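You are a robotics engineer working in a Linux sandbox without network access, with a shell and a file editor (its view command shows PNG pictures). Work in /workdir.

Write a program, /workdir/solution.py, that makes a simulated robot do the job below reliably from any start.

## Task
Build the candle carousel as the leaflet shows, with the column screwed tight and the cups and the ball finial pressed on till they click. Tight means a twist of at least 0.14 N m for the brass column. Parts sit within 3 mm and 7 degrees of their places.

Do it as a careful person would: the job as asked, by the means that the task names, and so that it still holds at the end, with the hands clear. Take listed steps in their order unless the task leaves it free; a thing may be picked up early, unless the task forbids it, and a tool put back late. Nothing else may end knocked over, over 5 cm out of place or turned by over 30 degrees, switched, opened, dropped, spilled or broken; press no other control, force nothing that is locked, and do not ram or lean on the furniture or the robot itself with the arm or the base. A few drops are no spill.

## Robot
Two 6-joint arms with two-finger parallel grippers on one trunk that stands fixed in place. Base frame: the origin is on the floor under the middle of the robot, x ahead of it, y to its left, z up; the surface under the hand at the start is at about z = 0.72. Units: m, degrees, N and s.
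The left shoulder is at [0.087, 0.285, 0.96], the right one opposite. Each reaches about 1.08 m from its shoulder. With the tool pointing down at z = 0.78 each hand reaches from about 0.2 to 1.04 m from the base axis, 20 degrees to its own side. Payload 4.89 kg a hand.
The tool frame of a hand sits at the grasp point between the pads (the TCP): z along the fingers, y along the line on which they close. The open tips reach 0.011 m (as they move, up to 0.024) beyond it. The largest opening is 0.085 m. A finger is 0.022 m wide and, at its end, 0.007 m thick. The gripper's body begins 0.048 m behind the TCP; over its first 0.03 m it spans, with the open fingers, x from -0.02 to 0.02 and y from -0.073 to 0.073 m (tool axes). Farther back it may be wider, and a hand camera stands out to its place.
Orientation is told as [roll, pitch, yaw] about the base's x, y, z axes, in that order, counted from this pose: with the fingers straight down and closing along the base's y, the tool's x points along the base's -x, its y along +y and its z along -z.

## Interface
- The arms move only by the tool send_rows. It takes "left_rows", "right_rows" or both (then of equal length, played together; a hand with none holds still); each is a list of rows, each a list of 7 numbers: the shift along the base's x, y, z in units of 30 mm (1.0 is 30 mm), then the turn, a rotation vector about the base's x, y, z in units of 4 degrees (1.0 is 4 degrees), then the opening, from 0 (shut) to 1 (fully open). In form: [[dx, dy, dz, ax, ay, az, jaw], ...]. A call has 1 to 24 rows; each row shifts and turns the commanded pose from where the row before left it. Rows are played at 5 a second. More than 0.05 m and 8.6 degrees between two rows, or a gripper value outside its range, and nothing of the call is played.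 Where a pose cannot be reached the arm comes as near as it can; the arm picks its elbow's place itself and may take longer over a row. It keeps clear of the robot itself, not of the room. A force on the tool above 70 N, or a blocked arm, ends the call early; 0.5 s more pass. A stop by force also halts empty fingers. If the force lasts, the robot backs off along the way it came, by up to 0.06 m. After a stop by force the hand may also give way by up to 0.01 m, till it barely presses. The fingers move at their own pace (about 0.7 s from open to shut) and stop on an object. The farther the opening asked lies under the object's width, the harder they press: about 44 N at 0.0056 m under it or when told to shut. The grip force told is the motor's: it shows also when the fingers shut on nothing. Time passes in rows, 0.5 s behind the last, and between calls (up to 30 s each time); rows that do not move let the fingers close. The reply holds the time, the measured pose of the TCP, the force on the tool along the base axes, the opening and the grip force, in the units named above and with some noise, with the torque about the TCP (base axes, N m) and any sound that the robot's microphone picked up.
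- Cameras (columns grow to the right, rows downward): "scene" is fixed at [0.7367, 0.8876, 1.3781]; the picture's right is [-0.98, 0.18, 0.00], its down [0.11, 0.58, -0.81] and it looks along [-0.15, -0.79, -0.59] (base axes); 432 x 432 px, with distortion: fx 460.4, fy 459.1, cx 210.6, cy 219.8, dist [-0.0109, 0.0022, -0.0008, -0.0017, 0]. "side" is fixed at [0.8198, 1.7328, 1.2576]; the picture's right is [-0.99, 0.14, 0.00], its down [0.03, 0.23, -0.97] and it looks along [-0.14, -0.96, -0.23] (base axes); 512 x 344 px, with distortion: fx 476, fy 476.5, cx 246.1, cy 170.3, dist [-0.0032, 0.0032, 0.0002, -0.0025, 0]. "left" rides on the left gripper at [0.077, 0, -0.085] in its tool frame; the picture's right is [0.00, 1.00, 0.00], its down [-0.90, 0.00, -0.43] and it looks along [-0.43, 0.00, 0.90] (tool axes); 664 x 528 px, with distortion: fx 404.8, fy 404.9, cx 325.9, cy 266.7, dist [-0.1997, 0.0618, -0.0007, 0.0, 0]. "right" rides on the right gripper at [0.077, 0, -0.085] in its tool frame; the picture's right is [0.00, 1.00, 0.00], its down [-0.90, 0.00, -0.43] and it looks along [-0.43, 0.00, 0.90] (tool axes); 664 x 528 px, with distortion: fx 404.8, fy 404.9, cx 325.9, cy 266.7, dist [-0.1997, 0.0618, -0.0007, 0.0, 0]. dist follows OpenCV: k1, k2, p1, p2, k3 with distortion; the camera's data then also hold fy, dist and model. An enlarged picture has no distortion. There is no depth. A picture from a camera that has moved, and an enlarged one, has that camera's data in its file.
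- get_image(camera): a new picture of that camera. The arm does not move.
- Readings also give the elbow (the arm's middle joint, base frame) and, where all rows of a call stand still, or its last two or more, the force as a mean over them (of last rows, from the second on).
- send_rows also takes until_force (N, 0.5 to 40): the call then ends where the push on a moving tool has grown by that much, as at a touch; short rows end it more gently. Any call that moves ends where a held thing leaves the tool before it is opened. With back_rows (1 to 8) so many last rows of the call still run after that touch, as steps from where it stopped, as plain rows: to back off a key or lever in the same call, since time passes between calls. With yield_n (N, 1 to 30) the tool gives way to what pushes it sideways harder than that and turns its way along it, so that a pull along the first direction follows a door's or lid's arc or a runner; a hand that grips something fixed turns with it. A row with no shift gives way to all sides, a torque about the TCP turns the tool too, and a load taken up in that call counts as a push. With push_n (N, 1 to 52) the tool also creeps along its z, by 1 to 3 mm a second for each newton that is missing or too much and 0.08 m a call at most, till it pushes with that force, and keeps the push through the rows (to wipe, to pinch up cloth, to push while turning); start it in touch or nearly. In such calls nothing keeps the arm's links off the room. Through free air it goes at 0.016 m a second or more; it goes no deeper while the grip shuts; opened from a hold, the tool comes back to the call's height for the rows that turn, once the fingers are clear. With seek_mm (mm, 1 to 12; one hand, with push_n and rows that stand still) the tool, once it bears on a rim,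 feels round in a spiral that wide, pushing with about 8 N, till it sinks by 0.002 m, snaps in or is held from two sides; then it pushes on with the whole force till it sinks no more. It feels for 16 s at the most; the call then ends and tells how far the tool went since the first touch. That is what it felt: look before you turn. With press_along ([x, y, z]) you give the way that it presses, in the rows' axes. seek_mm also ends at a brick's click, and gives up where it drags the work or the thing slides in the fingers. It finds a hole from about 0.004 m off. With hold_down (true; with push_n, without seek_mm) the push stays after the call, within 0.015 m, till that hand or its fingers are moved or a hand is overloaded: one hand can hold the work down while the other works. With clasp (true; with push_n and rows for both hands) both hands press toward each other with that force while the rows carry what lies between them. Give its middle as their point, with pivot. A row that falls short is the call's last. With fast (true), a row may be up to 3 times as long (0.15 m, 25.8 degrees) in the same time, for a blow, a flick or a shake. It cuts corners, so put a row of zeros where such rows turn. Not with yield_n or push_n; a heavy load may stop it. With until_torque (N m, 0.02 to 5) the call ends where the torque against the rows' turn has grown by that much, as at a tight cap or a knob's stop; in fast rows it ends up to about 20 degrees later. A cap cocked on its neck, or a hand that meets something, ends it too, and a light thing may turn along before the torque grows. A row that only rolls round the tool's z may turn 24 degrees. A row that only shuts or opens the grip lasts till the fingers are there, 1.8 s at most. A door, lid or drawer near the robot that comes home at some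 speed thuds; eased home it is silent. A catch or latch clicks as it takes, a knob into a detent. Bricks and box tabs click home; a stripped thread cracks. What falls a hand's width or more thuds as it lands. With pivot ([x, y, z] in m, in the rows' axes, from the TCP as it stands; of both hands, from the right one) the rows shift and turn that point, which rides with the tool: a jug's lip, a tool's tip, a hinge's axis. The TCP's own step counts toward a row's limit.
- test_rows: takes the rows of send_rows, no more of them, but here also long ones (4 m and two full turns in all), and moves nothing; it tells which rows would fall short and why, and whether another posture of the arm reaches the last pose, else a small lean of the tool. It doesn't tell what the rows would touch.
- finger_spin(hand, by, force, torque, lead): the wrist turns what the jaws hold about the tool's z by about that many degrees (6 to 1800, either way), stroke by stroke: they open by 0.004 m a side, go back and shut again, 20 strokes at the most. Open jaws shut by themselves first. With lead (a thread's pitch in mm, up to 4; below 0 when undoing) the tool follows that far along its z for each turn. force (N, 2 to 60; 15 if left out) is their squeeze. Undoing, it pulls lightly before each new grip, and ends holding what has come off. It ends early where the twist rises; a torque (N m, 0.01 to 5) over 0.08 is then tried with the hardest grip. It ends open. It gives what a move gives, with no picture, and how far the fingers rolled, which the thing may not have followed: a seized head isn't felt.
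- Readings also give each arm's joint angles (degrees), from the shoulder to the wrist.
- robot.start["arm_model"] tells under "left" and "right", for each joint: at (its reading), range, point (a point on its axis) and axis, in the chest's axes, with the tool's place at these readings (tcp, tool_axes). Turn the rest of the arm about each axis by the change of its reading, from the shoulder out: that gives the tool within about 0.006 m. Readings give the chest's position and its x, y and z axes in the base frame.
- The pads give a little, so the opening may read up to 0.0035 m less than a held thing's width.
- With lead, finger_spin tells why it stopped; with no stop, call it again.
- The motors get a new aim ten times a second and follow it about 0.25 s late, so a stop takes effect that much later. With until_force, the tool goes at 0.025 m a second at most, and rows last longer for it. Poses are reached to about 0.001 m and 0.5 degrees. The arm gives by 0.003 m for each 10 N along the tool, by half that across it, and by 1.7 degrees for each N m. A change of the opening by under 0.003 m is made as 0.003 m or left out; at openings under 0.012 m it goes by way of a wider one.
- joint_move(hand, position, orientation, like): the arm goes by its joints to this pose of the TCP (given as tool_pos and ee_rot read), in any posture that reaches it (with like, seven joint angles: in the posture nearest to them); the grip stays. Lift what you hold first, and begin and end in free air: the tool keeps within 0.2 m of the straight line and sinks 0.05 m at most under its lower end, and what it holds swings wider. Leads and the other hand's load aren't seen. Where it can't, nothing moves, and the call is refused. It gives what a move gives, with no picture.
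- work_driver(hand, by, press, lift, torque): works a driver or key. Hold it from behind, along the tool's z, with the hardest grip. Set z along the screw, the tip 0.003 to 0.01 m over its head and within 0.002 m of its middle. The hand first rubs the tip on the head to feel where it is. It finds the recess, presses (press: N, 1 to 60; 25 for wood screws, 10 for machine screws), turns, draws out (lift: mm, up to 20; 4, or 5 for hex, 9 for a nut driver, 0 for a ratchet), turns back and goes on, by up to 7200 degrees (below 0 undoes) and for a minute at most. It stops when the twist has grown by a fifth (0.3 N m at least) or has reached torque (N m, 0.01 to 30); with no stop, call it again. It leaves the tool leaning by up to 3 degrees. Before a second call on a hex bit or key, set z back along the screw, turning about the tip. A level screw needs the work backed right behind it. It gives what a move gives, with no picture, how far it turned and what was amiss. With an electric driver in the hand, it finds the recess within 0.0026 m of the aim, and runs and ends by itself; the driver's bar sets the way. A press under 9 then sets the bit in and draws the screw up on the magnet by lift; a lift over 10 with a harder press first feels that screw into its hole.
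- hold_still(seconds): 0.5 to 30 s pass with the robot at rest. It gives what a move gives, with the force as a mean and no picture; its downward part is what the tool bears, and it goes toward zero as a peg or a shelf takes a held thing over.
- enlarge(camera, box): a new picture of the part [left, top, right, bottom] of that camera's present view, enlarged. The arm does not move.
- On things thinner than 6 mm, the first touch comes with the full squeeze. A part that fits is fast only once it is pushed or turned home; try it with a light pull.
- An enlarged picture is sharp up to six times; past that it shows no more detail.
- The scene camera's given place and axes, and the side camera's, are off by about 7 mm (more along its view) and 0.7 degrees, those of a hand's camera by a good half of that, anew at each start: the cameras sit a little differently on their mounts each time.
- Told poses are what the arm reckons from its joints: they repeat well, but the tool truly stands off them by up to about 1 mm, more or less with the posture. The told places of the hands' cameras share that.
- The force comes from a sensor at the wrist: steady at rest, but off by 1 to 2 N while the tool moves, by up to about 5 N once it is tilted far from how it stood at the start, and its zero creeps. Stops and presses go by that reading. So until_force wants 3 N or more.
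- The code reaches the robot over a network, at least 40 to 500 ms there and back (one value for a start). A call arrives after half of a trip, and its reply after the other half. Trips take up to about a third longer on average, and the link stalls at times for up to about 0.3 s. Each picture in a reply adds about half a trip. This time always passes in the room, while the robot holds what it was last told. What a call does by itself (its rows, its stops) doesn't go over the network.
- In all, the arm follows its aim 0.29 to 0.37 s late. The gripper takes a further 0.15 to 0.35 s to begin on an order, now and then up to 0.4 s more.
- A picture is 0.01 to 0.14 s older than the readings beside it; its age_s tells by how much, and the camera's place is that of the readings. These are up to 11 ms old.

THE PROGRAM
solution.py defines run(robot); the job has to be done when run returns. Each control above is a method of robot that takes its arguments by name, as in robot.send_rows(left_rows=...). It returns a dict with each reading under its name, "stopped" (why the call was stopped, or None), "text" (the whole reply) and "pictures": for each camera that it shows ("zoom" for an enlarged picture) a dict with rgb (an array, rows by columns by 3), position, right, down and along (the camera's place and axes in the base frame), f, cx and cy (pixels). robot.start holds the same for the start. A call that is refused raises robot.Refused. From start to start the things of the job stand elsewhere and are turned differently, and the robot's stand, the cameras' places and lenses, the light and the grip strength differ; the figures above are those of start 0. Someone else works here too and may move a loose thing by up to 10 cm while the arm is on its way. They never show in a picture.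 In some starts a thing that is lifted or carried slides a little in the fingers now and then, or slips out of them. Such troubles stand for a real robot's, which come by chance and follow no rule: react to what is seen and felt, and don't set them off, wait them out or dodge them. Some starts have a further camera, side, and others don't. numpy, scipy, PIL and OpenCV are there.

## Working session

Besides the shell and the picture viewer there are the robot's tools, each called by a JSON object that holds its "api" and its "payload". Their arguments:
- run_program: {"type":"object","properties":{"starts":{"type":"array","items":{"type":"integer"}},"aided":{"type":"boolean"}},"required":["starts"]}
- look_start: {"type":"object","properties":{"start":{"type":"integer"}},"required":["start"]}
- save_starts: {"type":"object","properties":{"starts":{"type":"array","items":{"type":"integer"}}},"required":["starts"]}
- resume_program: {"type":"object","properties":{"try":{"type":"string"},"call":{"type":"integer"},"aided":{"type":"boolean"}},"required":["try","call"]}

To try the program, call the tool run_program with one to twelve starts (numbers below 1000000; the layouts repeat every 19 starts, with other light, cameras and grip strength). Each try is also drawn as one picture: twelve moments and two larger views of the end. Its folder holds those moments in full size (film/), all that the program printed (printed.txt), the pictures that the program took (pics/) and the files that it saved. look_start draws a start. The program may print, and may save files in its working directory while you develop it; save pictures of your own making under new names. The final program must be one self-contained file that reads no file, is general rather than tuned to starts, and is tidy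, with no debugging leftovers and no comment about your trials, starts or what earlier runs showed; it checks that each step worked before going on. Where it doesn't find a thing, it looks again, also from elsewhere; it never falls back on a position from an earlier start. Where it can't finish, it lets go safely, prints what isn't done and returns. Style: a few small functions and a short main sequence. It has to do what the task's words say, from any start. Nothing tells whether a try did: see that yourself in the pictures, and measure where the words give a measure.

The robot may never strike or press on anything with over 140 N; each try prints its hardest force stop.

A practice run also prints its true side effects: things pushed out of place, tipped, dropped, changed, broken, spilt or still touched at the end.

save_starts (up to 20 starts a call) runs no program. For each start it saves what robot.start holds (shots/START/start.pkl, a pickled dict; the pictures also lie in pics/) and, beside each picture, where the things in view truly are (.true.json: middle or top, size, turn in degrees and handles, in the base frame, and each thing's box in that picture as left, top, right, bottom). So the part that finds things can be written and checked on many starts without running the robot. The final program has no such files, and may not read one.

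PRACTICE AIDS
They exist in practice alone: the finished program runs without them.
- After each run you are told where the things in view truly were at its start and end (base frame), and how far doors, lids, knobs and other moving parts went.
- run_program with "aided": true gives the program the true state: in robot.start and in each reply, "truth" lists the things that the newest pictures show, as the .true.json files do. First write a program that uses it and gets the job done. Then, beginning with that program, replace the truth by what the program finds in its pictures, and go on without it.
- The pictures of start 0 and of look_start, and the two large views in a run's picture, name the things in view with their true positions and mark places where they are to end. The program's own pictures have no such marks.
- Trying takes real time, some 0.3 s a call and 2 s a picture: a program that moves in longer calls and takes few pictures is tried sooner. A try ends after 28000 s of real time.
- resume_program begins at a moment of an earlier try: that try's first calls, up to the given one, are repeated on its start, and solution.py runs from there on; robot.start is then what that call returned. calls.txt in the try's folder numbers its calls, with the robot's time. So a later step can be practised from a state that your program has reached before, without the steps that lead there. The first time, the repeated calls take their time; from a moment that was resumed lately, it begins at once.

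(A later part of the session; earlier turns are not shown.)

View /workdir/v/a.jpg

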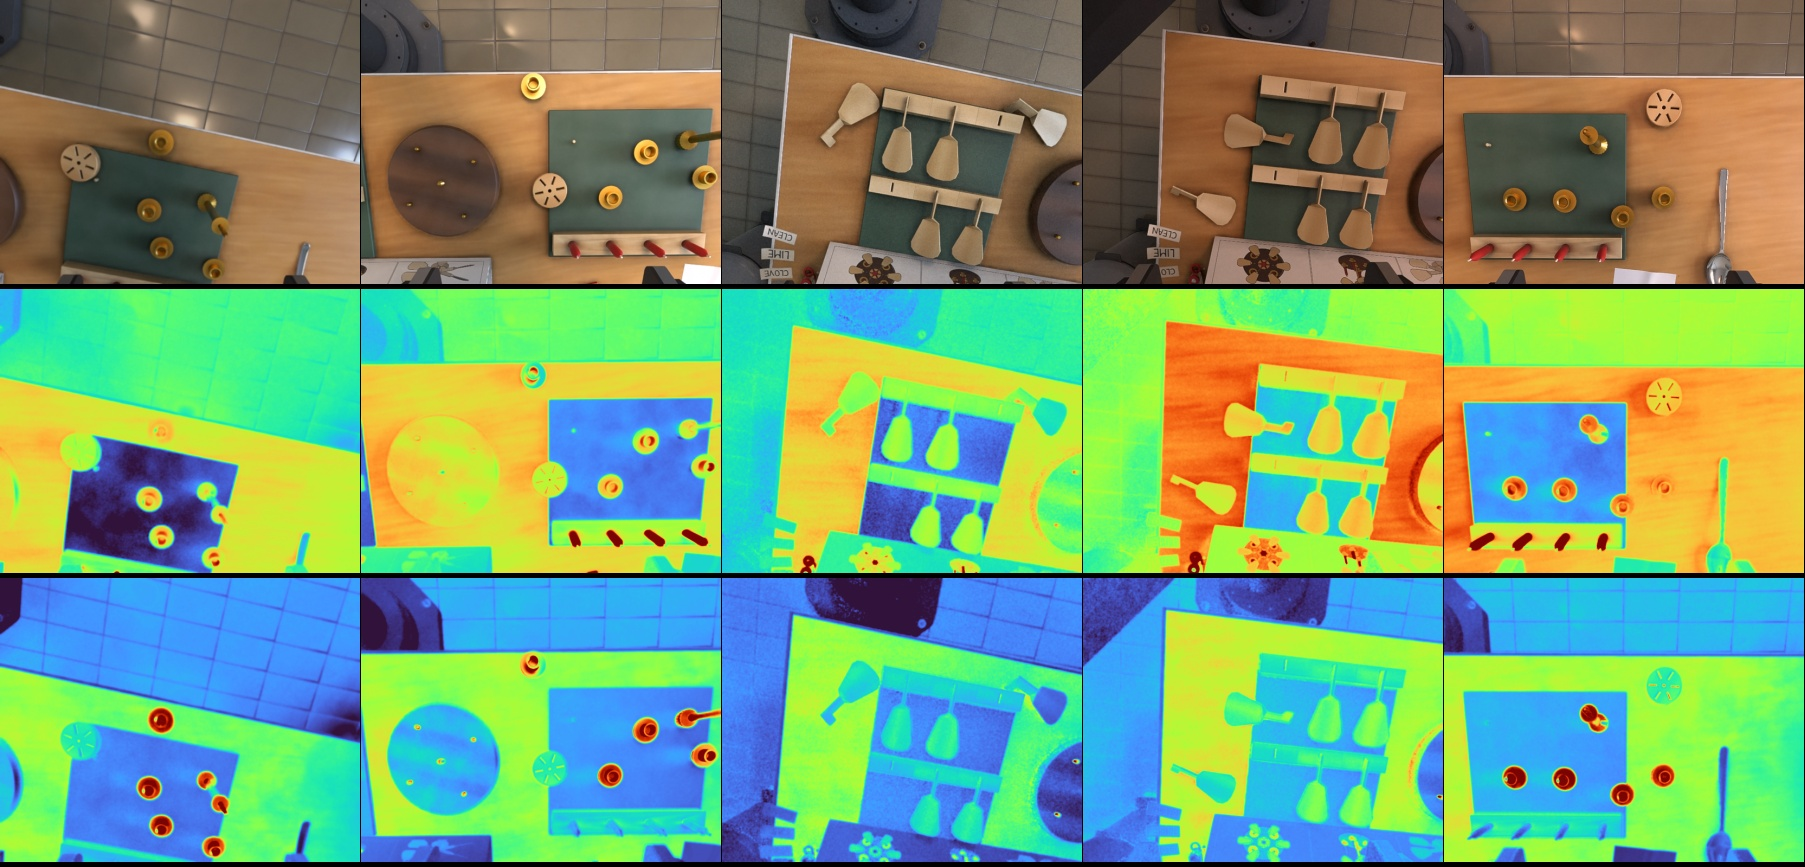

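```bash
cd /workdir && ls -la . src dev && cat src/a_geometry.py && cat src/c_vision.py
```

```text
.:
total 44
drwxr-xr-x  9 agent agent 4096 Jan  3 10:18 .
drwxr-xr-x 22 root  root  4096 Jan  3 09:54 ..
drwxr-xr-x  2 agent agent 4096 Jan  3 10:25 dev
drwxr-xr-x  2 agent agent 4096 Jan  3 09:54 pics
drwxr-xr-x 24 agent agent 4096 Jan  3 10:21 runs
drwxr-xr-x 21 agent agent 4096 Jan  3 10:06 shots
-rw-r--r--  1 agent agent 3259 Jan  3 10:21 solution.py
drwxr-xr-x  2 agent agent 4096 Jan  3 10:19 src
drwxr-xr-x  3 agent agent 4096 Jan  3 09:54 start0
drwxr-xr-x  2 agent agent 4096 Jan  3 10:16 v

dev:
total 72
drwxr-xr-x 2 agent agent 4096 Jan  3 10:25 .
drwxr-xr-x 9 agent agent 4096 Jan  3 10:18 ..
-rw-r--r-- 1 agent agent 3022 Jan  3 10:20 cal0.py
-rw-r--r-- 1 agent agent  453 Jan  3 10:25 col0.py
-rw-r--r-- 1 agent agent  646 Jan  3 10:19 common.py
-rw-r--r-- 1 agent agent  457 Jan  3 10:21 cor0.pkl
-rw-r--r-- 1 agent agent 2134 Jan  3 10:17 k0.py
-rw-r--r-- 1 agent agent 1162 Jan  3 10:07 lib0.py
-rw-r--r-- 1 agent agent  241 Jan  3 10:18 look0.py
-rw-r--r-- 1 agent agent  141 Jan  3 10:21 meas0.py
-rw-r--r-- 1 agent agent  777 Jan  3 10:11 mont.py
-rw-r--r-- 1 agent agent 1210 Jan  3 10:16 ortho0.py
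-rw-r--r-- 1 agent agent 1278 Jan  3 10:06 ov.py
-rw-r--r-- 1 agent agent 1321 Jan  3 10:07 ov2.py
-rw-r--r-- 1 agent agent 1436 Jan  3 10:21 rect.py
-rw-r--r-- 1 agent agent  658 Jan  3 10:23 rect2.py
-rw-r--r-- 1 agent agent  724 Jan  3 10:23 rect3.py
-rw-r--r-- 1 agent agent 3566 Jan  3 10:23 shapefit.py

src:
total 24
drwxr-xr-x 2 agent agent 4096 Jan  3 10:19 .
drwxr-xr-x 9 agent agent 4096 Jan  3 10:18 ..
-rw-r--r-- 1 agent agent 5471 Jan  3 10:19 a_geometry.py
-rw-r--r-- 1 agent agent 6853 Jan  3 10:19 c_vision.py
"""Builds the candle carousel: column, cups, candles, hub, vanes and finial, in the leaflet's order.

Every part is found by fitting its known shape to the edges in the hand cameras' pictures. Grips and
ways are planned against a model of the arms and the bench. Units are metres, degrees and newtons.
"""
import itertools

import cv2
import numpy as np
from numpy.linalg import inv, norm
from scipy.spatial import ConvexHull
from scipy.spatial.transform import Rotation

MM = 0.001
X, Y, Z = np.eye(3)
HANDS = ("left", "right")


class Trouble(Exception):
    """A step did not work out."""


# ---------------------------------------------------------------- poses (4 x 4 matrices)

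def pose(place=(0, 0, 0), axes=np.eye(3)):
    out = np.eye(4)
    out[:3, :3], out[:3, 3] = axes, place
    return out


def turn(axis, degrees):
    return pose(axes=cv2.Rodrigues(np.radians(degrees) * np.asarray(axis, float))[0])


def moved(frame, points):
    return np.asarray(points) @ frame[:3, :3].T + frame[:3, 3]


def unit(vector):
    return vector / np.maximum(norm(vector, axis=-1, keepdims=True), 1e-12)


def angle(a, b):
    return np.degrees(np.arccos(np.clip(unit(a) @ unit(b), -1, 1)))


def heading(vector):
    return np.degrees(np.arctan2(vector[1], vector[0]))


def step_between(a, b):
    """The shift and the rotation vector (radians) that lead from pose a to pose b."""
    return np.r_[b[:3, 3] - a[:3, 3], Rotation.from_matrix(b[:3, :3] @ a[:3, :3].T).as_rotvec()]


def stepped(frame, step):
    return pose(frame[:3, 3] + step[:3], cv2.Rodrigues(np.asarray(step[3:], float))[0] @ frame[:3, :3])


def grid(*axes):
    return np.stack(np.meshgrid(*axes, indexing="ij"), -1).reshape(-1, len(axes))


# ---------------------------------------------------------------- shapes

def turned(profile, sides=36, at=(0, 0, 0)):
    """The mesh of a solid of revolution; the profile lists (radius, height) in mm from below."""
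    around = np.arange(sides) * 2 * np.pi / sides
    points = [(r * np.cos(a), r * np.sin(a), z) for r, z in profile for a in around]
    faces = []
    for ring, k in itertools.product(range(len(profile) - 1), range(sides)):
        a, b = ring * sides + k, ring * sides + (k + 1) % sides
        faces += [(a, b, b + sides)] * int(profile[ring][0] > 0)
        faces += [(a, b + sides, a + sides)] * int(profile[ring + 1][0] > 0)
    return (np.array(points) + at) * MM, np.array(faces)


def convex(corners):
    """The mesh of the convex solid with these corners (mm)."""
    points = np.array(corners, float) * MM
    hull = ConvexHull(points)
    a, b, c = points[hull.simplices].transpose(1, 0, 2)
    outward = (np.cross(b - a, c - a) * hull.equations[:, :3]).sum(1) > 0
    return points, np.where(outward[:, None], hull.simplices, hull.simplices[:, ::-1])


class Shape:
    """A mesh that tells which of its edges a camera sees. Marks are further lines on its faces."""

    def __init__(self, meshes, marks=()):
        firsts = np.cumsum([0] + [len(points) for points, _ in meshes])
        self.points = np.vstack([points for points, _ in meshes])
        self.faces = np.vstack([faces + first for (_, faces), first in zip(meshes, firsts)])
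        a, b, c = self.points[self.faces].transpose(1, 0, 2)
        self.normals = unit(np.cross(b - a, c - a) / MM ** 2)
        self.levels = (self.normals * a).sum(1)
        owner = {(f[k], f[(k + 1) % 3]): n for n, f in enumerate(self.faces.tolist()) for k in range(3)}
        edges = np.array([(*e, n, owner[e[::-1]]) for e, n in owner.items() if e[0] < e[1] and e[::-1] in owner])
        bend = (self.normals[edges[:, 2]] * self.normals[edges[:, 3]]).sum(1)
        edges, bend = edges[bend < 0.9999], bend[bend < 0.9999]
        self.ends, self.sides, self.sharp = self.points[edges[:, :2]], edges[:, 2:], bend < 0.87
        self.marks = np.reshape(marks, (-1, 2, 3)) * MM
        self.middle = (self.points.min(0) + self.points.max(0)) / 2
        self.radius = norm(self.points - self.middle, axis=1).max()

    def hides(self, eye, points):
        """Which of the points lie behind the shape, seen from the eye."""
        front = self.normals @ eye > self.levels
        a, b, c = (self.points[self.faces[front]] - eye).transpose(1, 0, 2)
        rays = points - eye
        hit = (points @ self.normals[front].T < self.levels[front] - 0.02 * MM)
        for first, second in ((a, b), (b, c), (c, a)):
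            hit &= rays @ np.cross(first, second).T <= 0
        return hit.any(1)

    def edges(self, eye, spacing):
        """Points on the visible edges, the edges' directions, and whether each is an outline."""
        facing = (self.normals @ eye > self.levels)[self.sides]
        outline = facing[:, 0] != facing[:, 1]
        shown = outline | (self.sharp & facing[:, 0])
        ends = np.where(facing[shown, :1, None], self.ends[shown], self.ends[shown, ::-1])
        ends = np.vstack([ends, self.marks])
        outline = np.r_[outline[shown], np.zeros(len(self.marks), bool)]
        along = ends[:, 1] - ends[:, 0]
        seen_length = norm(np.cross(along, unit(ends[:, 0] - eye)), axis=1)
        reach = np.cumsum(seen_length)
        at = np.arange(spacing / 2, reach[-1], spacing)
        index = np.searchsorted(reach, at)
        points = ends[index, 1] - along[index] * ((reach[index] - at) / seen_length[index])[:, None]
        free = ~self.hides(eye, points)
        return points[free], unit(along[index][free]), outline[index][free]


# ---------------------------------------------------------------- fitting shapes to pictures

def camera_of(picture):
    axes = np.column_stack([picture["right"], picture["down"], picture["along"]])
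    return pose(picture["position"], Rotation.from_matrix(axes).as_matrix())


class View:
    """An undistorted picture with the camera's pose. Screens are (shape, pose) that hide things."""

    def __init__(self, picture, camera, screens=()):
        self.rgb, self.camera, self.screens = picture["rgb"], camera, list(screens)
        self.f, self.centre = picture["f"], np.array([picture["cx"], picture["cy"]])
        self.size = np.array(self.rgb.shape[1::-1])
        self.lab = cv2.cvtColor(self.rgb.astype(np.float32) / 255, cv2.COLOR_RGB2Lab)
        self.blurs = {}

    @property
    def eye(self):
        return self.camera[:3, 3]

    def smooth(self, blur):
        if blur not in self.blurs:
            self.blurs[blur] = cv2.GaussianBlur(self.lab, (0, 0), blur)
        return self.blurs[blur]

    def project(self, points):
        local = (np.asarray(points) - self.eye) @ self.camera[:3, :3]
        depth = np.maximum(local[..., 2], 1e-3)
        return local[..., :2] / depth[..., None] * self.f + self.centre, depth

    def rays(self, pixels):
        flat = (np.asarray(pixels) - self.centre) / self.f
        return np.concatenate([flat, np.ones_like(flat[..., :1])], -1) @ self.camera[:3, :3].T

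    def on_level(self, pixels, height):
        rays = self.rays(pixels)
        return self.eye + rays * ((height - self.eye[2]) / np.minimum(rays[..., 2:], -1e-3))

    def shows(self, points, margin=3):
        pixels, _ = self.project(points)
        shown = ((pixels > margin) & (pixels < self.size - 1 - margin)).all(1)
        for shape, place in self.screens:
            back = inv(place)
            eye, local = moved(back, self.eye), moved(back, points)
            near = shown & (norm(np.cross(unit(local - eye), shape.middle - eye), axis=1) < shape.radius)
            if near.any():
                shown[near] = ~shape.hides(eye, local[near])
        return shown

    def edges(self, shape, place, spacing):
        """The visible edge points of a shape: in space, in the picture, their normals there, outline or not."""
        points, along, outline = shape.edges(moved(inv(place), self.eye), spacing)
        points, along = moved(place, points), along @ place[:3, :3].T
        shown = self.shows(points)
        points, along = points[shown], along[shown]
        pixels, _ = self.project(points)
        tangents = unit(self.project(points + 0.1 * MM * along)[0] - pixels)
        return points, pixels, tangents[:, ::-1] * (-1, 1), outline[shown]


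class Probe:
    """The picture's edges that lie across a shape's edges, within reach of them."""

    def __init__(self, view, shape, place, reach):
        self.view = view
        self.points, pixels, normals, self.outline = view.edges(shape, place, shape.radius / 40)
        self.count = len(pixels)
        depth = view.project(self.points)[1]
        self.slope = ((normals @ view.camera[:3, :2].T)
                      - ((pixels - view.centre) * normals).sum(1)[:, None] / view.f * view.camera[:3, 2])
        scale = view.f / norm(moved(place, shape.middle) - view.eye)
        self.reach = max(reach, 0.7 / scale)
        stride = max(1, min(round(self.reach * scale / 5), 4))
        half = int(np.ceil(2.5 * self.reach * scale / stride)) + 2
        offsets = np.arange(-half, half + 1) * stride
        self.strength = self.found = np.zeros((0, 1))
        if not self.count:
            return
        profile = 0
        for aside in (-1.5 * stride, 0, 1.5 * stride):
            spots = (pixels + aside * normals[:, ::-1] * (1, -1))[:, None] + normals[:, None] * offsets[:, None]
            profile += cv2.remap(view.smooth(0.9 * stride), spots.astype(np.float32), None, cv2.INTER_LINEAR,
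                                 borderMode=cv2.BORDER_REPLICATE) / 3
        change = norm(profile[:, 2:] - profile[:, :-2], axis=2)
        before, here, after = change[:, :-2], change[:, 1:-1], change[:, 2:]
        peak = (here > before) & (here >= after)
        fine = np.where(peak, (after - before) / np.maximum(4 * here - 2 * before - 2 * after, 1e-6), 0)
        self.found = (offsets[2:-2] + fine * stride) * (depth / view.f)[:, None]
        self.strength = peak * np.maximum(here - 0.8, 0) / (here + 2.5)

    def match(self, shift):
        """Distance to the best edge, and its weight, once the shape's edges have shifted so far."""
        gap = self.found - shift[:, None]
        weight = self.strength * np.exp(-0.5 * (gap / self.reach) ** 2)
        best = np.arange(self.count), weight.argmax(1)
        return self.found[best], weight[best]

    def by_step(self, about):
        """How the edges shift in the picture with a step (shift, rotation) about a point."""
        return np.hstack([self.slope, np.cross(self.points - about, self.slope)])


def settle(probes, jacobians, stiffness, offset):
    """The step that best lays the probed edges on the picture's, against a spring to the first guess."""
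    step = np.zeros(len(offset))
    for _ in range(5):
        left, right = stiffness.copy(), -stiffness @ offset
        for probe, jacobian in zip(probes, jacobians):
            found, weight = probe.match(jacobian @ step)
            weighted = jacobian.T * weight / (3 * probe.reach) ** 2
            left, right = left + weighted @ jacobian, right + weighted @ found
        step = np.linalg.solve(left, right)
    return step, left


def spring(sigma, axes=np.eye(3)):
    """The stiffness for three shifts (mm) and three turns (degrees) that are expected along these axes."""
    both = np.kron(np.eye(2), axes)
    return both @ np.diag(1 / np.r_[np.multiply(sigma[:3], MM), np.radians(sigma[3:])] ** 2) @ both.T


def fit(shape, guess, views, stiffness, reaches=(2, 1, 0.5, 0.25, 0.15), anchor=None):
    """The pose near the guess at which the shape's edges lie on those of the pictures."""
    centre = pose(shape.middle)
    place, anchor = guess @ centre, (guess if anchor is None else anchor) @ centre
    for reach in reaches:
        probes = [Probe(view, shape, place @ inv(centre), reach * MM) for view in views]
        jacobians = [probe.by_step(place[:3, 3]) for probe in probes]
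        place = stepped(place, settle(probes, jacobians, stiffness, step_between(anchor, place))[0])
    return place @ inv(centre)


def agreement(shape, place, views, reach=0.3):
    """How well the shape's edges are borne out, from 0 to 1; edges out of sight count a little against."""
    probes = [Probe(view, shape, place, reach * MM) for view in views]
    weights = np.concatenate([probe.match(np.zeros(probe.count))[1] for probe in probes])
    return weights.sum() / (len(weights) + 20 * len(views))
```

```bash
cd /workdir && cat dev/common.py dev/k0.py dev/shapefit.py dev/lib0.py dev/ortho0.py dev/mont.py
```

```text
import sys,pickle,glob,os
sys.path.insert(0,'/workdir/dev')
for _f in sorted(glob.glob('/workdir/src/*.py')): exec(compile(open(_f).read(),_f,'exec'))
from ortho0 import L,frame
from mont import mont
np.set_printoptions(precision=3,suppress=True,linewidth=170)
def overlay(view,items,k=1.5,spacing=None):
    im=cv2.resize(view.rgb[...,::-1],None,fx=k,fy=k,interpolation=cv2.INTER_CUBIC)
    for shape,place in items:
        _,px,n,o=view.edges(shape,place,spacing or shape.radius/40)
        for p,oo in zip(px,o):
            cv2.circle(im,tuple(((p+.5)*k*16-8).astype(int)),14,(255,255,0) if oo else (0,255,0),-1,cv2.LINE_AA,4)
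    return im
import sys; sys.path.insert(0,'dev')
from ortho0 import *
from lib0 import *
np.set_printoptions(precision=4,suppress=True,linewidth=170)
def viewpose(X,yaw,pitch,dist,up=10):
    R=Rz(yaw)@Rot.from_euler('y',pitch,degrees=True).as_matrix()@R0
    a=np.radians(25.5-up)
    al=R@np.array([-np.sin(a),0,np.cos(a)]); c=np.array(X)-al*dist
    return c-R@np.array([.077,0,-.085]),R
for s in (1,3,11,16):
    b,F=frame(s); yaw=np.degrees(np.arctan2(F[1,0],F[0,0]))
    for n,u,h in (('s1',-.12,'right'),('s2',.14,'left'),('s3',.36,'left')):
        r=L(s,n)['reading']; t=viewpose(b+F@[-.02,u,0],yaw,15,.42)
        print(s,n,t[0],r[h+'_tool_pos'],r[h+'_ee_rot'],r[h+'_joint angles'])
# model constants
def fk(q,side,P):
    pan,up,fore,off,w1,tool=P
    sg=1 if side=='right' else -1
    q=np.radians(q); phi=sg*q[0]
    a=np.array([np.cos(phi),np.sin(phi),0]); n=np.array([-np.sin(phi),np.cos(phi),0]); z=np.array([0,0,1.])
    d=lambda t:a*np.sin(t)+z*np.cos(t)
    th=q[1]+q[3]-q[4]
    b=d(th+np.pi/2)
    W=np.array([.06,-sg*.42,.96])+up*d(q[1])+fore*d(q[1]+q[3])+sg*off*n+w1*b
    zt=-d(th)*np.sin(q[5])+sg*n*np.cos(q[5])*pan
    return W+tool*zt,zt,b
from scipy.optimize import least_squares
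D=[]
for s in range(19):
    for n in ('s0','s1','s2','s3','c_left0','c_left1','c_left2','c_right0','c_right1','c_right2'):
        r=L(s,n)['reading']; h=list(r)[0].split('_')[0]; p=L(s,n)
        D.append((h,r[h+'_joint angles'],np.array(r[h+'_tool_pos']),rotm(r[h+'_ee_rot']),p))
for pan in (1,-1):
    f=lambda P:np.concatenate([fk(q,h,[pan,*P])[0]-p for h,q,p,R,_ in D])
    o=least_squares(f,[.425,.392,.127,.1,.242]); print(pan,o.x,np.abs(o.fun).max(),o.fun.std())
for h,q,p,R,_ in D[:10]:
    _,zt,b=fk(q,h,[1,.425,.392,.127,.1,.242]); print(h,q[-1],np.degrees(np.arctan2(b@R[:,1],-b@R[:,0])).round(1))
for s in range(0,19,3):
  for h in ('left','right'):
    M=[]
    for hh,q,p,R,pic in D[s*10:s*10+10]:
        if hh==h: M.append(np.r_[R.T@(pic['position']-p),R.T@pic['along'],R.T@pic['right']])
    st=L(s,'start')['pictures'][h]
    print(s,h,np.mean(M,0),np.std(M,0).max().round(4),st['f'],st['cx'],st['cy'],st['dist'][:2])
from rect import *
from cal0 import shape_jac
from scipy.linalg import block_diag
R='006_start0'
def vane(P):
    t,sh,sl,tl,td,pitch,zc,bt,x0,s0,x1,s1,x2,s2,x3,s3,x4,s4=P
    c,s=np.cos(np.radians(pitch)),np.sin(np.radians(pitch))
    def ring(x,w): return [(x,a*w*c-b*bt/2*s,zc+a*w*s+b*bt/2*c) for a in(-1,1) for b in(-1,1)]
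    box=lambda x,z:grid(x,(-t/2,t/2),z)
    return [convex(box((0,tl),(-td,0))),convex(box((0,sl),(0,sh))),convex(list(box((sl,),(0,sh)))+ring(x0,s0)),convex(sum([ring(x0,s0),ring(x1,s1),ring(x2,s2),ring(x3,s3),ring(x4,s4)],[]))]
def shapefit(make,P,groups,sig=1.,reaches=(3,2,1.5,1,.7,.5,.4,.3,.2,.2,.15),K0=[5,5,5,8,8,8]):
    P=np.array(P,float); P0=P.copy(); places=[g[0] for g in groups]; views=[(i,v) for i,g in enumerate(groups) for v in g[1]]
    shift=np.zeros((len(views),3)); cams=[v.camera.copy() for _,v in views]
    for reach in reaches:
        sh=Shape(make(P)); pr=[];J=[]
        for k,(i,v) in enumerate(views):
            v.camera=pose(shift[k])@cams[k]
            q=Probe(v,sh,places[i],reach*MM); pr.append(q)
            j=np.zeros((q.count,6*len(groups)+3*len(views)+len(P))); j[:,6*i:6*i+6]=q.by_step(places[i][:3,3])
            j[:,6*len(groups)+3*k:][:,:3]=-q.slope
            if reach<1.2: j[:,-len(P):]=shape_jac(make,P,q,places[i],sh)
            J.append(j)
        K=block_diag(*[spring(K0)]*len(groups),np.eye(3*len(views))/(.7*MM)**2,np.diag(np.ones(len(P))/np.square(sig)))
        st,info=settle(pr,J,K,np.r_[np.zeros(6*len(groups)),shift.ravel(),P-P0])
        places=[stepped(p,st[6*i:6*i+6]) for i,p in enumerate(places)]; shift+=st[6*len(groups):-len(P)].reshape(-1,3); P+=st[-len(P):]
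    print('P',P.round(2)); print('shift',(shift*1e3).round(1).tolist())
    for p in places: print(p[:3,3].round(4),Rotation.from_matrix(p[:3,:3]).as_euler('xyz',degrees=True).round(1))
    return sh,places,views
if __name__=='__main__':
    F=turn(Z,-45); o=np.array([.481,-.019,.750])-F[:3,0]*.0470
    g1=(pose(o)@F@turn(Y,3),[V(f'v{i}','right',R) for i in range(4)])
    P=[2,13,36,12,12,30,6.5,2,42,12,80,23,88,21,93,14,95,5]
    lv=[V(f'l{i}','right',R) for i in range(3)]; sh=Shape(vane(P)); best=[]
    for roll in (-34,34):
        for pit in (0,5):
            p=pose([.387,-.206,.728])@turn(Z,98)@turn(Y,pit)@turn(X,roll)@pose(-sh.middle)
            p=fit(sh,p,lv,spring([5,5,5,8,8,8]),(5,3,2,1,.5)); best.append((agreement(sh,p,lv,.5),len(best),p))
    print([b[0] for b in best])
    sh,pl,vs=shapefit(vane,P,[g1,(max(best)[2],lv)])
    mont([overlay(v,[(sh,pl[i])],1,1.2*MM) for i,v in [vs[k] for k in (0,1,3,4,5,6)]],'/workdir/v/a.jpg',3,600)
    fin=lambda P:[turned([(0,0),(P[0],0),(P[0],P[2]-np.sqrt(P[1]**2-P[0]**2))]+[(P[1]*np.cos(a),P[2]+P[1]*np.sin(a)) for a in np.linspace(-.72,np.pi/2-.2,12)]+[(0,P[1]+P[2])])]
    ax=unit(np.array([22,10.5,3.9])); rv=np.cross(Z,ax); p=pose(np.array([.577-.0173,.185-.0152,.727]))@turn(unit(rv),angle(Z,ax))
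    shapefit(fin,[7,10.8,24],[(p,[V(f'f{i}','right',R) for i in range(3)])])
    cup=lambda P:[turned([(0,0),(P[0],0),(P[0],P[1]),(17,P[1]),(17,P[2]),(P[3],P[2]),(P[3],P[4]),(P[5],P[4]),(P[6],P[7]),(P[6],15),(0,15)])]
    shapefit(cup,[11,12.5,14,9.2,30,8,6.5,28.5],[(pose([.802,.198,.727]),[V('cup','left')])],K0=[5,5,1,.1,.1,1])
    col=lambda P:[turned([(0,0),(P[0],0),(P[0],P[1]),(5,P[2]),(5,P[3]),(P[4],P[5]),(P[4],P[6]),(P[7],P[6]),(P[7],P[8]),(P[9],P[10]),(0,P[10])])]
    shapefit(col,[13,16,24,126,9,131.5,134.5,2.5,165,.9,168],[(pose([.81,.33,.727]),[V(n,'left') for n in('column','column_top','column_bot')])],K0=[5,5,1,.1,.1,1])
import numpy as np, cv2, pickle, time, os
from scipy.spatial.transform import Rotation as Rot
R0=np.diag([-1.,1,-1])
def rotm(rpy): return Rot.from_euler('xyz',rpy,degrees=True).as_matrix()@R0
def Rz(a): return Rot.from_euler('z',a,degrees=True).as_matrix()
class H:
    def __init__(s,robot): s.r=robot; s.last=robot.start; s.jaw={'left':1.,'right':1.}
    def pose(s,h): return np.array(s.last[h+'_tool_pos']),rotm(s.last[h+'_ee_rot'])
    def go(s,h,p=None,R=None,jaw=None,step=0.045,ang=8,**kw):
        p0,Ra=s.pose(h)
        p=p0 if p is None else np.array(p,float); R=Ra if R is None else R
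        if jaw is not None: s.jaw[h]=jaw
        rv=Rot.from_matrix(R@Ra.T).as_rotvec(degrees=True); d=p-p0
        n=int(max(1,np.ceil(np.linalg.norm(d)/step),np.ceil(np.linalg.norm(rv)/ang)))
        row=list(d/n/.03)+list(rv/n/4)+[s.jaw[h]]
        while n>0:
            k=min(n,24); n-=k
            s.last=s.r.send_rows(**{h+'_rows':[row]*k},**kw)
            if s.last['stopped']: print('stopped',s.last['stopped']); break
        return s.last
def save(name,pic):
    cv2.imwrite(name+'.png',pic['rgb'][...,::-1]); pickle.dump(pic,open(name+'.pkl','wb'))
import pickle,glob,cv2,numpy as np
from scipy.spatial.transform import Rotation as Rot
def L(s,n): return pickle.load(open(glob.glob(f'/workdir/runs/00[45]_start{s}')[0]+f'/{n}.pkl','rb'))
def frame(s):
    T=L(s,'start')['truth']
    b=np.array([t for t in T if t['name']=='carousel base'][0]['centre'])
    yaw=[t for t in T if t['name']=='chime candle'][0]['yaw']+90
    return b,Rot.from_euler('z',yaw,degrees=True).as_matrix()
if __name__=='__main__':
  out=[]
  for s in range(19):
    b,F=frame(s)
    u,d=np.meshgrid(np.arange(-520,540)/1000,np.arange(-190,140)/1000)
    P=b+np.stack([d,u,0*u-.005],-1)@F.T
    o=np.zeros(u.shape+(3,),np.uint8)
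    for n,lo,hi in (('s0',-1,-.23),('s1',-.23,0),('s2',0,.25),('s3',.25,1)):
        p=L(s,n); D=P-p['position']; z=D@p['along']
        im=cv2.remap(p['rgb'],(D@p['right']/z*p['f']+p['cx']).astype('f'),(D@p['down']/z*p['f']+p['cy']).astype('f'),cv2.INTER_LINEAR)
        m=(u>=lo)&(u<hi); o[m]=im[m]
    o=np.ascontiguousarray(o[...,::-1]); cv2.putText(o,str(s),(5,25),0,.8,(0,255,255),2); out.append(o)
  out.append(out[0]*0)
  for k in range(2):
    cv2.imwrite(f'/workdir/v/or{k}.jpg',np.vstack([np.hstack(out[i:i+2]) for i in range(10*k,10*k+10,2)]))
import sys,cv2,numpy as np,os
def mont(files,out,cols=3,w=600,rot=False,label=True):
    ims=[]
    for f in files:
        im=cv2.imread(f) if isinstance(f,str) else f
        if rot: im=im[::-1,::-1]
        s=min(w/im.shape[1],w*.8/im.shape[0]); im=cv2.resize(im,None,fx=s,fy=s,interpolation=cv2.INTER_AREA if s<1 else cv2.INTER_CUBIC)
        o=np.zeros((int(w*.8)+1,w+1,3),np.uint8); o[:im.shape[0],:im.shape[1]]=im
        if isinstance(f,str) and label: cv2.putText(o,os.path.basename(f)[:-4],(4,16),0,.5,(0,255,255),1)
        ims.append(o)
    while len(ims)%cols: ims.append(ims[0]*0)
    cv2.imwrite(out,np.vstack([np.hstack(ims[i:i+cols]) for i in range(0,len(ims),cols)]))
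if __name__=='__main__':
    a=sys.argv
    mont(a[5:],a[1],int(a[2]),int(a[3]),a[4]=='1')
```

```bash
cd /workdir && cat dev/cal0.py dev/rect.py && cat solution.py && python -c "
import json
T=json.load(open('shots/0/000_scene.true.json')) if False else None
" ; ls shots/0 runs/004_start0 runs/004_start0/pics | head -80
```

```text
from common import *
import time
def base_shape(P):
    R,h1,r2,h,pr,ph,pR,sh,sR,pc,sc=P
    m=[turned([(0,0),(R,0),(R,h1),(r2,h),(0,h)],96),turned([(sR,h),(sR,sh-sc),(sR-sc,sh),(0,sh)],16)]
    for a in (45,135,225,315):
        m.append(turned([(pR,h),(pR,ph-pc),(pR-pc,ph),(0,ph)],16,(pr*np.cos(np.radians(a)),pr*np.sin(np.radians(a)),0)))
    return m
def shape_jac(make,P,probe,place,sh):
    # nearest-vertex approximation of d(edge point)/d(parameter)
    from scipy.spatial import cKDTree
    V0=np.vstack([m[0] for m in make(P)]); loc=moved(inv(place),probe.points)
    E=sh.ends; tree=cKDTree(V0); ia=tree.query(E[:,0])[1]; ib=tree.query(E[:,1])[1]
    d=E[:,1]-E[:,0]; t=np.clip(((loc[:,None]-E[None,:,0])*d).sum(2)/(d*d).sum(1),0,1)
    e=norm(loc[:,None]-E[None,:,0]-t[...,None]*d,axis=2).argmin(1); t=t[np.arange(len(e)),e][:,None]
    J=[]
    for k in range(len(P)):
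        Q=np.array(P,float); Q[k]+=.01; dV=(np.vstack([m[0] for m in make(Q)])-V0)/.01
        J.append((((1-t)*dV[ia[e]]+t*dV[ib[e]])@place[:3,:3].T*probe.slope).sum(1))
    return np.array(J).T
def calib(s,hand,P,free=False,names=None):
    pics=[L(s,f'c_{hand}{i}') for i in range(3)]
    t=[t for t in L(s,'start')['truth'] if t['name']=='carousel base'][0]
    place=pose([*t['centre'][:2],.72])@turn(Z,t['yaw']); p0=place.copy()
    told=[camera_of(p) for p in pics]; views=[View(p,c) for p,c in zip(pics,told)]; cor=np.eye(4); P=np.array(P,float)
    for reach in (4,3,2,1,.6,.4,.3,.2,.2,.2):
        sh=Shape(base_shape(P)); sh.radius*=.4
        for v,c in zip(views,told): v.camera=c@cor
        pr=[Probe(v,sh,place,reach*MM) for v in views]; J=[]
        fr=free and reach<1.5
        for q in pr:
            j=[q.by_step(place[:3,3]),-q.by_step(q.view.eye)@np.kron(np.eye(2),q.view.camera[:3,:3])]
            if fr: j.append(shape_jac(base_shape,P,q,place,sh))
            J.append(np.hstack(j))
        from scipy.linalg import block_diag
        K=block_diag(spring([10,10,5,.02,.02,5]),spring([4,4,4,.5,.5,.5]),*([np.diag([1e4]+[1.]*10)] if fr else []))
        off=np.r_[step_between(p0,place),step_between(np.eye(4),cor),np.zeros(len(K)-12)]
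        st,info=settle(pr,J,K,off); place=stepped(place,st[:6]); cor=cor@stepped(np.eye(4),st[6:12])
        if fr: P+=st[12:]
    c=step_between(np.eye(4),cor); d=step_between(p0,place)
    res=[np.sqrt((q.match(np.zeros(q.count))[1]*q.match(np.zeros(q.count))[0]**2).sum()/q.match(np.zeros(q.count))[1].sum())*1e3 for q in pr]
    print(s,hand,'base',(d[:3]*1e3).round(2),np.degrees(d[5]).round(2),'cor',(c[:3]*1e3).round(2),np.degrees(c[3:]).round(2),'agree %.2f'%agreement(sh,place,views),np.round(res,2),P.round(2) if free else '')
    return views,sh,place,cor,P
if __name__=='__main__':
    P=[82,15,78,20,56.57,29,2.8,34,3,1,1]; out=[]
    for s in (0,2,4,9):
        for h in ('left','right'):
            t=time.time(); v,sh,pl,cor,Q=calib(s,h,P,True)
            if s==0 and h=='left': mont([overlay(x,[(sh,pl)],1.4,1.2*MM) for x in v[1:]],'/workdir/v/a.jpg',2,930)
from common import *
COR=pickle.load(open('cor0.pkl','rb'))
def V(name,hand,run='003_start0'):
    p=pickle.load(open(f'/workdir/runs/{run}/{name}.pkl','rb')); return View(p,camera_of(p)@COR[hand])
def rect(v,o,ex,ey,xr,yr,k=12,step=5):
    x,y=np.meshgrid(np.arange(xr[0]*k,xr[1]*k)/k,np.arange(yr[1]*k,yr[0]*k,-1)/k)
    px,_=v.project(o+(x[...,None]*ex+y[...,None]*ey)*MM)
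    im=cv2.remap(v.rgb[...,::-1],px.astype('f'),None,cv2.INTER_CUBIC)
    for a in range(-200,200,step):
        if xr[0]<a<xr[1]: cv2.putText(im,str(a),(int((a-xr[0])*k)-8,12),0,.4,(255,255,255),1)
        if yr[0]<a<yr[1]: cv2.putText(im,str(a),(0,int((yr[1]-a)*k)+4),0,.4,(255,255,255),1)
        for b in range(-200,200,step):
            cv2.drawMarker(im,(int((a-xr[0])*k),int((yr[1]-b)*k)),(255,255,0),0,5,1)
    return im
def side(v,o,xr,yr,k=12):
    o=np.array(o); d=o-v.eye; ex=unit(np.cross(d,Z)); return rect(v,o,ex,Z,xr,yr,k)
def hs(ims):
    h=max(i.shape[0] for i in ims); return np.hstack([np.pad(i,((0,h-i.shape[0]),(0,4),(0,0))) for i in ims])
if __name__=='__main__':
    a=[side(V('column_bot','left'),[.81,.33,.728],(-18,18),(-8,37)),side(V('column_top','left'),[.81,.33,.728],(-13,13),(124,171)),
       side(V('cup','left'),[.802,.198,.728],(-21,21),(-8,37)),side(V('candle','left'),[.818,.11,.732],(-12,12),(36,82)),
       side(V('base2','right'),[.65+.0566,.071+.001,.72],(-10,10),(10,40))]
    cv2.imwrite('/workdir/v/a.jpg',hs(a))
import numpy as np, cv2, pickle, time, os
from scipy.spatial.transform import Rotation as Rot
R0=np.diag([-1.,1,-1])
def rotm(rpy): return Rot.from_euler('xyz',rpy,degrees=True).as_matrix()@R0
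def Rz(a): return Rot.from_euler('z',a,degrees=True).as_matrix()
class H:
    def __init__(s,robot): s.r=robot; s.last=robot.start; s.jaw={'left':1.,'right':1.}
    def pose(s,h): return np.array(s.last[h+'_tool_pos']),rotm(s.last[h+'_ee_rot'])
    def go(s,h,p=None,R=None,jaw=None,step=0.045,ang=8,**kw):
        p0,Ra=s.pose(h)
        p=p0 if p is None else np.array(p,float); R=Ra if R is None else R
        if jaw is not None: s.jaw[h]=jaw
        rv=Rot.from_matrix(R@Ra.T).as_rotvec(degrees=True); d=p-p0
        n=int(max(1,np.ceil(np.linalg.norm(d)/step),np.ceil(np.linalg.norm(rv)/ang)))
        row=list(d/n/.03)+list(rv/n/4)+[s.jaw[h]]
        while n>0:
            k=min(n,24); n-=k
            s.last=s.r.send_rows(**{h+'_rows':[row]*k},**kw)
            if s.last['stopped']: print('stopped',s.last['stopped']); break
        return s.last
def save(name,pic):
    cv2.imwrite(name+'.png',pic['rgb'][...,::-1]); pickle.dump(pic,open(name+'.pkl','wb'))
def proj(p,X):
    d=np.array(X)-p['position']; z=d@p['along']; x=d@p['right']/z; y=d@p['down']/z
    r2=x*x+y*y; k=1+p['dist'][0]*r2+p['dist'][1]*r2*r2
    return np.array([p['cx']+p['f']*x*k,p['cy']+p['f']*y*k]),z
def snap(h,hand,X,name,size):
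    pic=dict(h.r.start['pictures'][hand]); p,R=h.pose(hand)
    pic.update(position=p+R@[.077,0,-.083],right=R@[0,1,0],down=R@[-.903,0,-.43],along=R@[-.43,0,.903])
    uv,z=proj(pic,X); w=size/z*pic['f']/2
    b=[max(0,uv[0]-w),max(0,uv[1]-w*.8),min(664,uv[0]+w),min(528,uv[1]+w*.8)]
    z=h.r.enlarge(camera=hand,box=[int(x) for x in b])['pictures']['zoom']; z['reading']={k:v for k,v in h.last.items() if k.startswith(('left','right'))}
    save(name,z)
def lookat(h,hand,X,yaw,pitch,dist,name,size):
    R=Rz(yaw)@Rot.from_euler('y',pitch,degrees=True).as_matrix()@R0
    al=R@np.array([-.27,0,.963]); c=np.array(X)-al*dist; p=c-R@np.array([.077,0,-.085])
    h.go(hand,p,R); snap(h,hand,X,name,size)
def run(robot):
    h=H(robot)
    h.go('left',[0.5,0.45,1.0],R0)
    v=[0.481,-0.019,0.752]
    lookat(h,'right',v,-45,15,.25,'v0',.125)
    lookat(h,'right',v,45,-40,.25,'v1',.125)
    lookat(h,'right',v,-45,-40,.25,'v2',.1)
    lookat(h,'right',v,10,-20,.25,'v3',.125)
    lookat(h,'right',[0.387,-0.206,0.729],0,15,.25,'l0',.125)
    lookat(h,'right',[0.387,-0.206,0.729],50,-25,.25,'l1',.125)
    lookat(h,'right',[0.387,-0.206,0.729],-60,-25,.25,'l2',.125)
    f=[0.577,0.185,0.73]
    lookat(h,'right',f,0,15,.25,'f0',.08)
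    lookat(h,'right',f,40,-25,.25,'f1',.08)
    lookat(h,'right',f,-40,-25,.25,'f2',.08)
    h.go('right',[0.5,-0.15,1.0],R0)
    G=np.array([.45,.3,.95])
    h.go('left',G,R0)
    lookat(h,'right',G+[0,0,.11],90,-70,.5,'gside',.5)
    snap(h,'right',G+[0,0,.02],'gside_z',.2)
    h.go('left',G,Rz(90)@R0)
    snap(h,'right',G+[0,0,.11],'gfront',.5)
    for w in (1,.5,.2,0):
        h.jaw['left']=w; h.last=robot.send_rows(left_rows=[[0]*6+[w]]*2); print(w,h.last['left_width'],h.last['left_gripper_force'],h.last['time'])
        snap(h,'right',G+[0,0,.02],f'gfront_{w}',.2)
        snap(h,'left',G,f'own_{w}',.14)
runs/004_start0:
c_left0.pkl
c_left1.pkl
c_left2.pkl
c_right0.pkl
c_right1.pkl
c_right2.pkl
calls.txt
f_left.pkl
f_right.pkl
film
film.png
pics
printed.txt
s0.pkl
s1.pkl
s2.pkl
s3.pkl
solution.py
start.pkl

runs/004_start0/pics:
000_left.json
000_left.png
000_right.json
000_right.png
000_scene.json
000_scene.png
000_side.json
000_side.png
002_zoom.json
002_zoom.png
003_zoom.json
003_zoom.png
006_zoom.json
006_zoom.png
008_zoom.json
008_zoom.png
011_zoom.json
011_zoom.png
013_zoom.json
013_zoom.png
014_zoom.json
014_zoom.png
018_zoom.json
018_zoom.png
020_zoom.json
020_zoom.png
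023_zoom.json
023_zoom.png
025_zoom.json
025_zoom.png
026_zoom.json
026_zoom.png

shots/0:
pics
start.pkl
```

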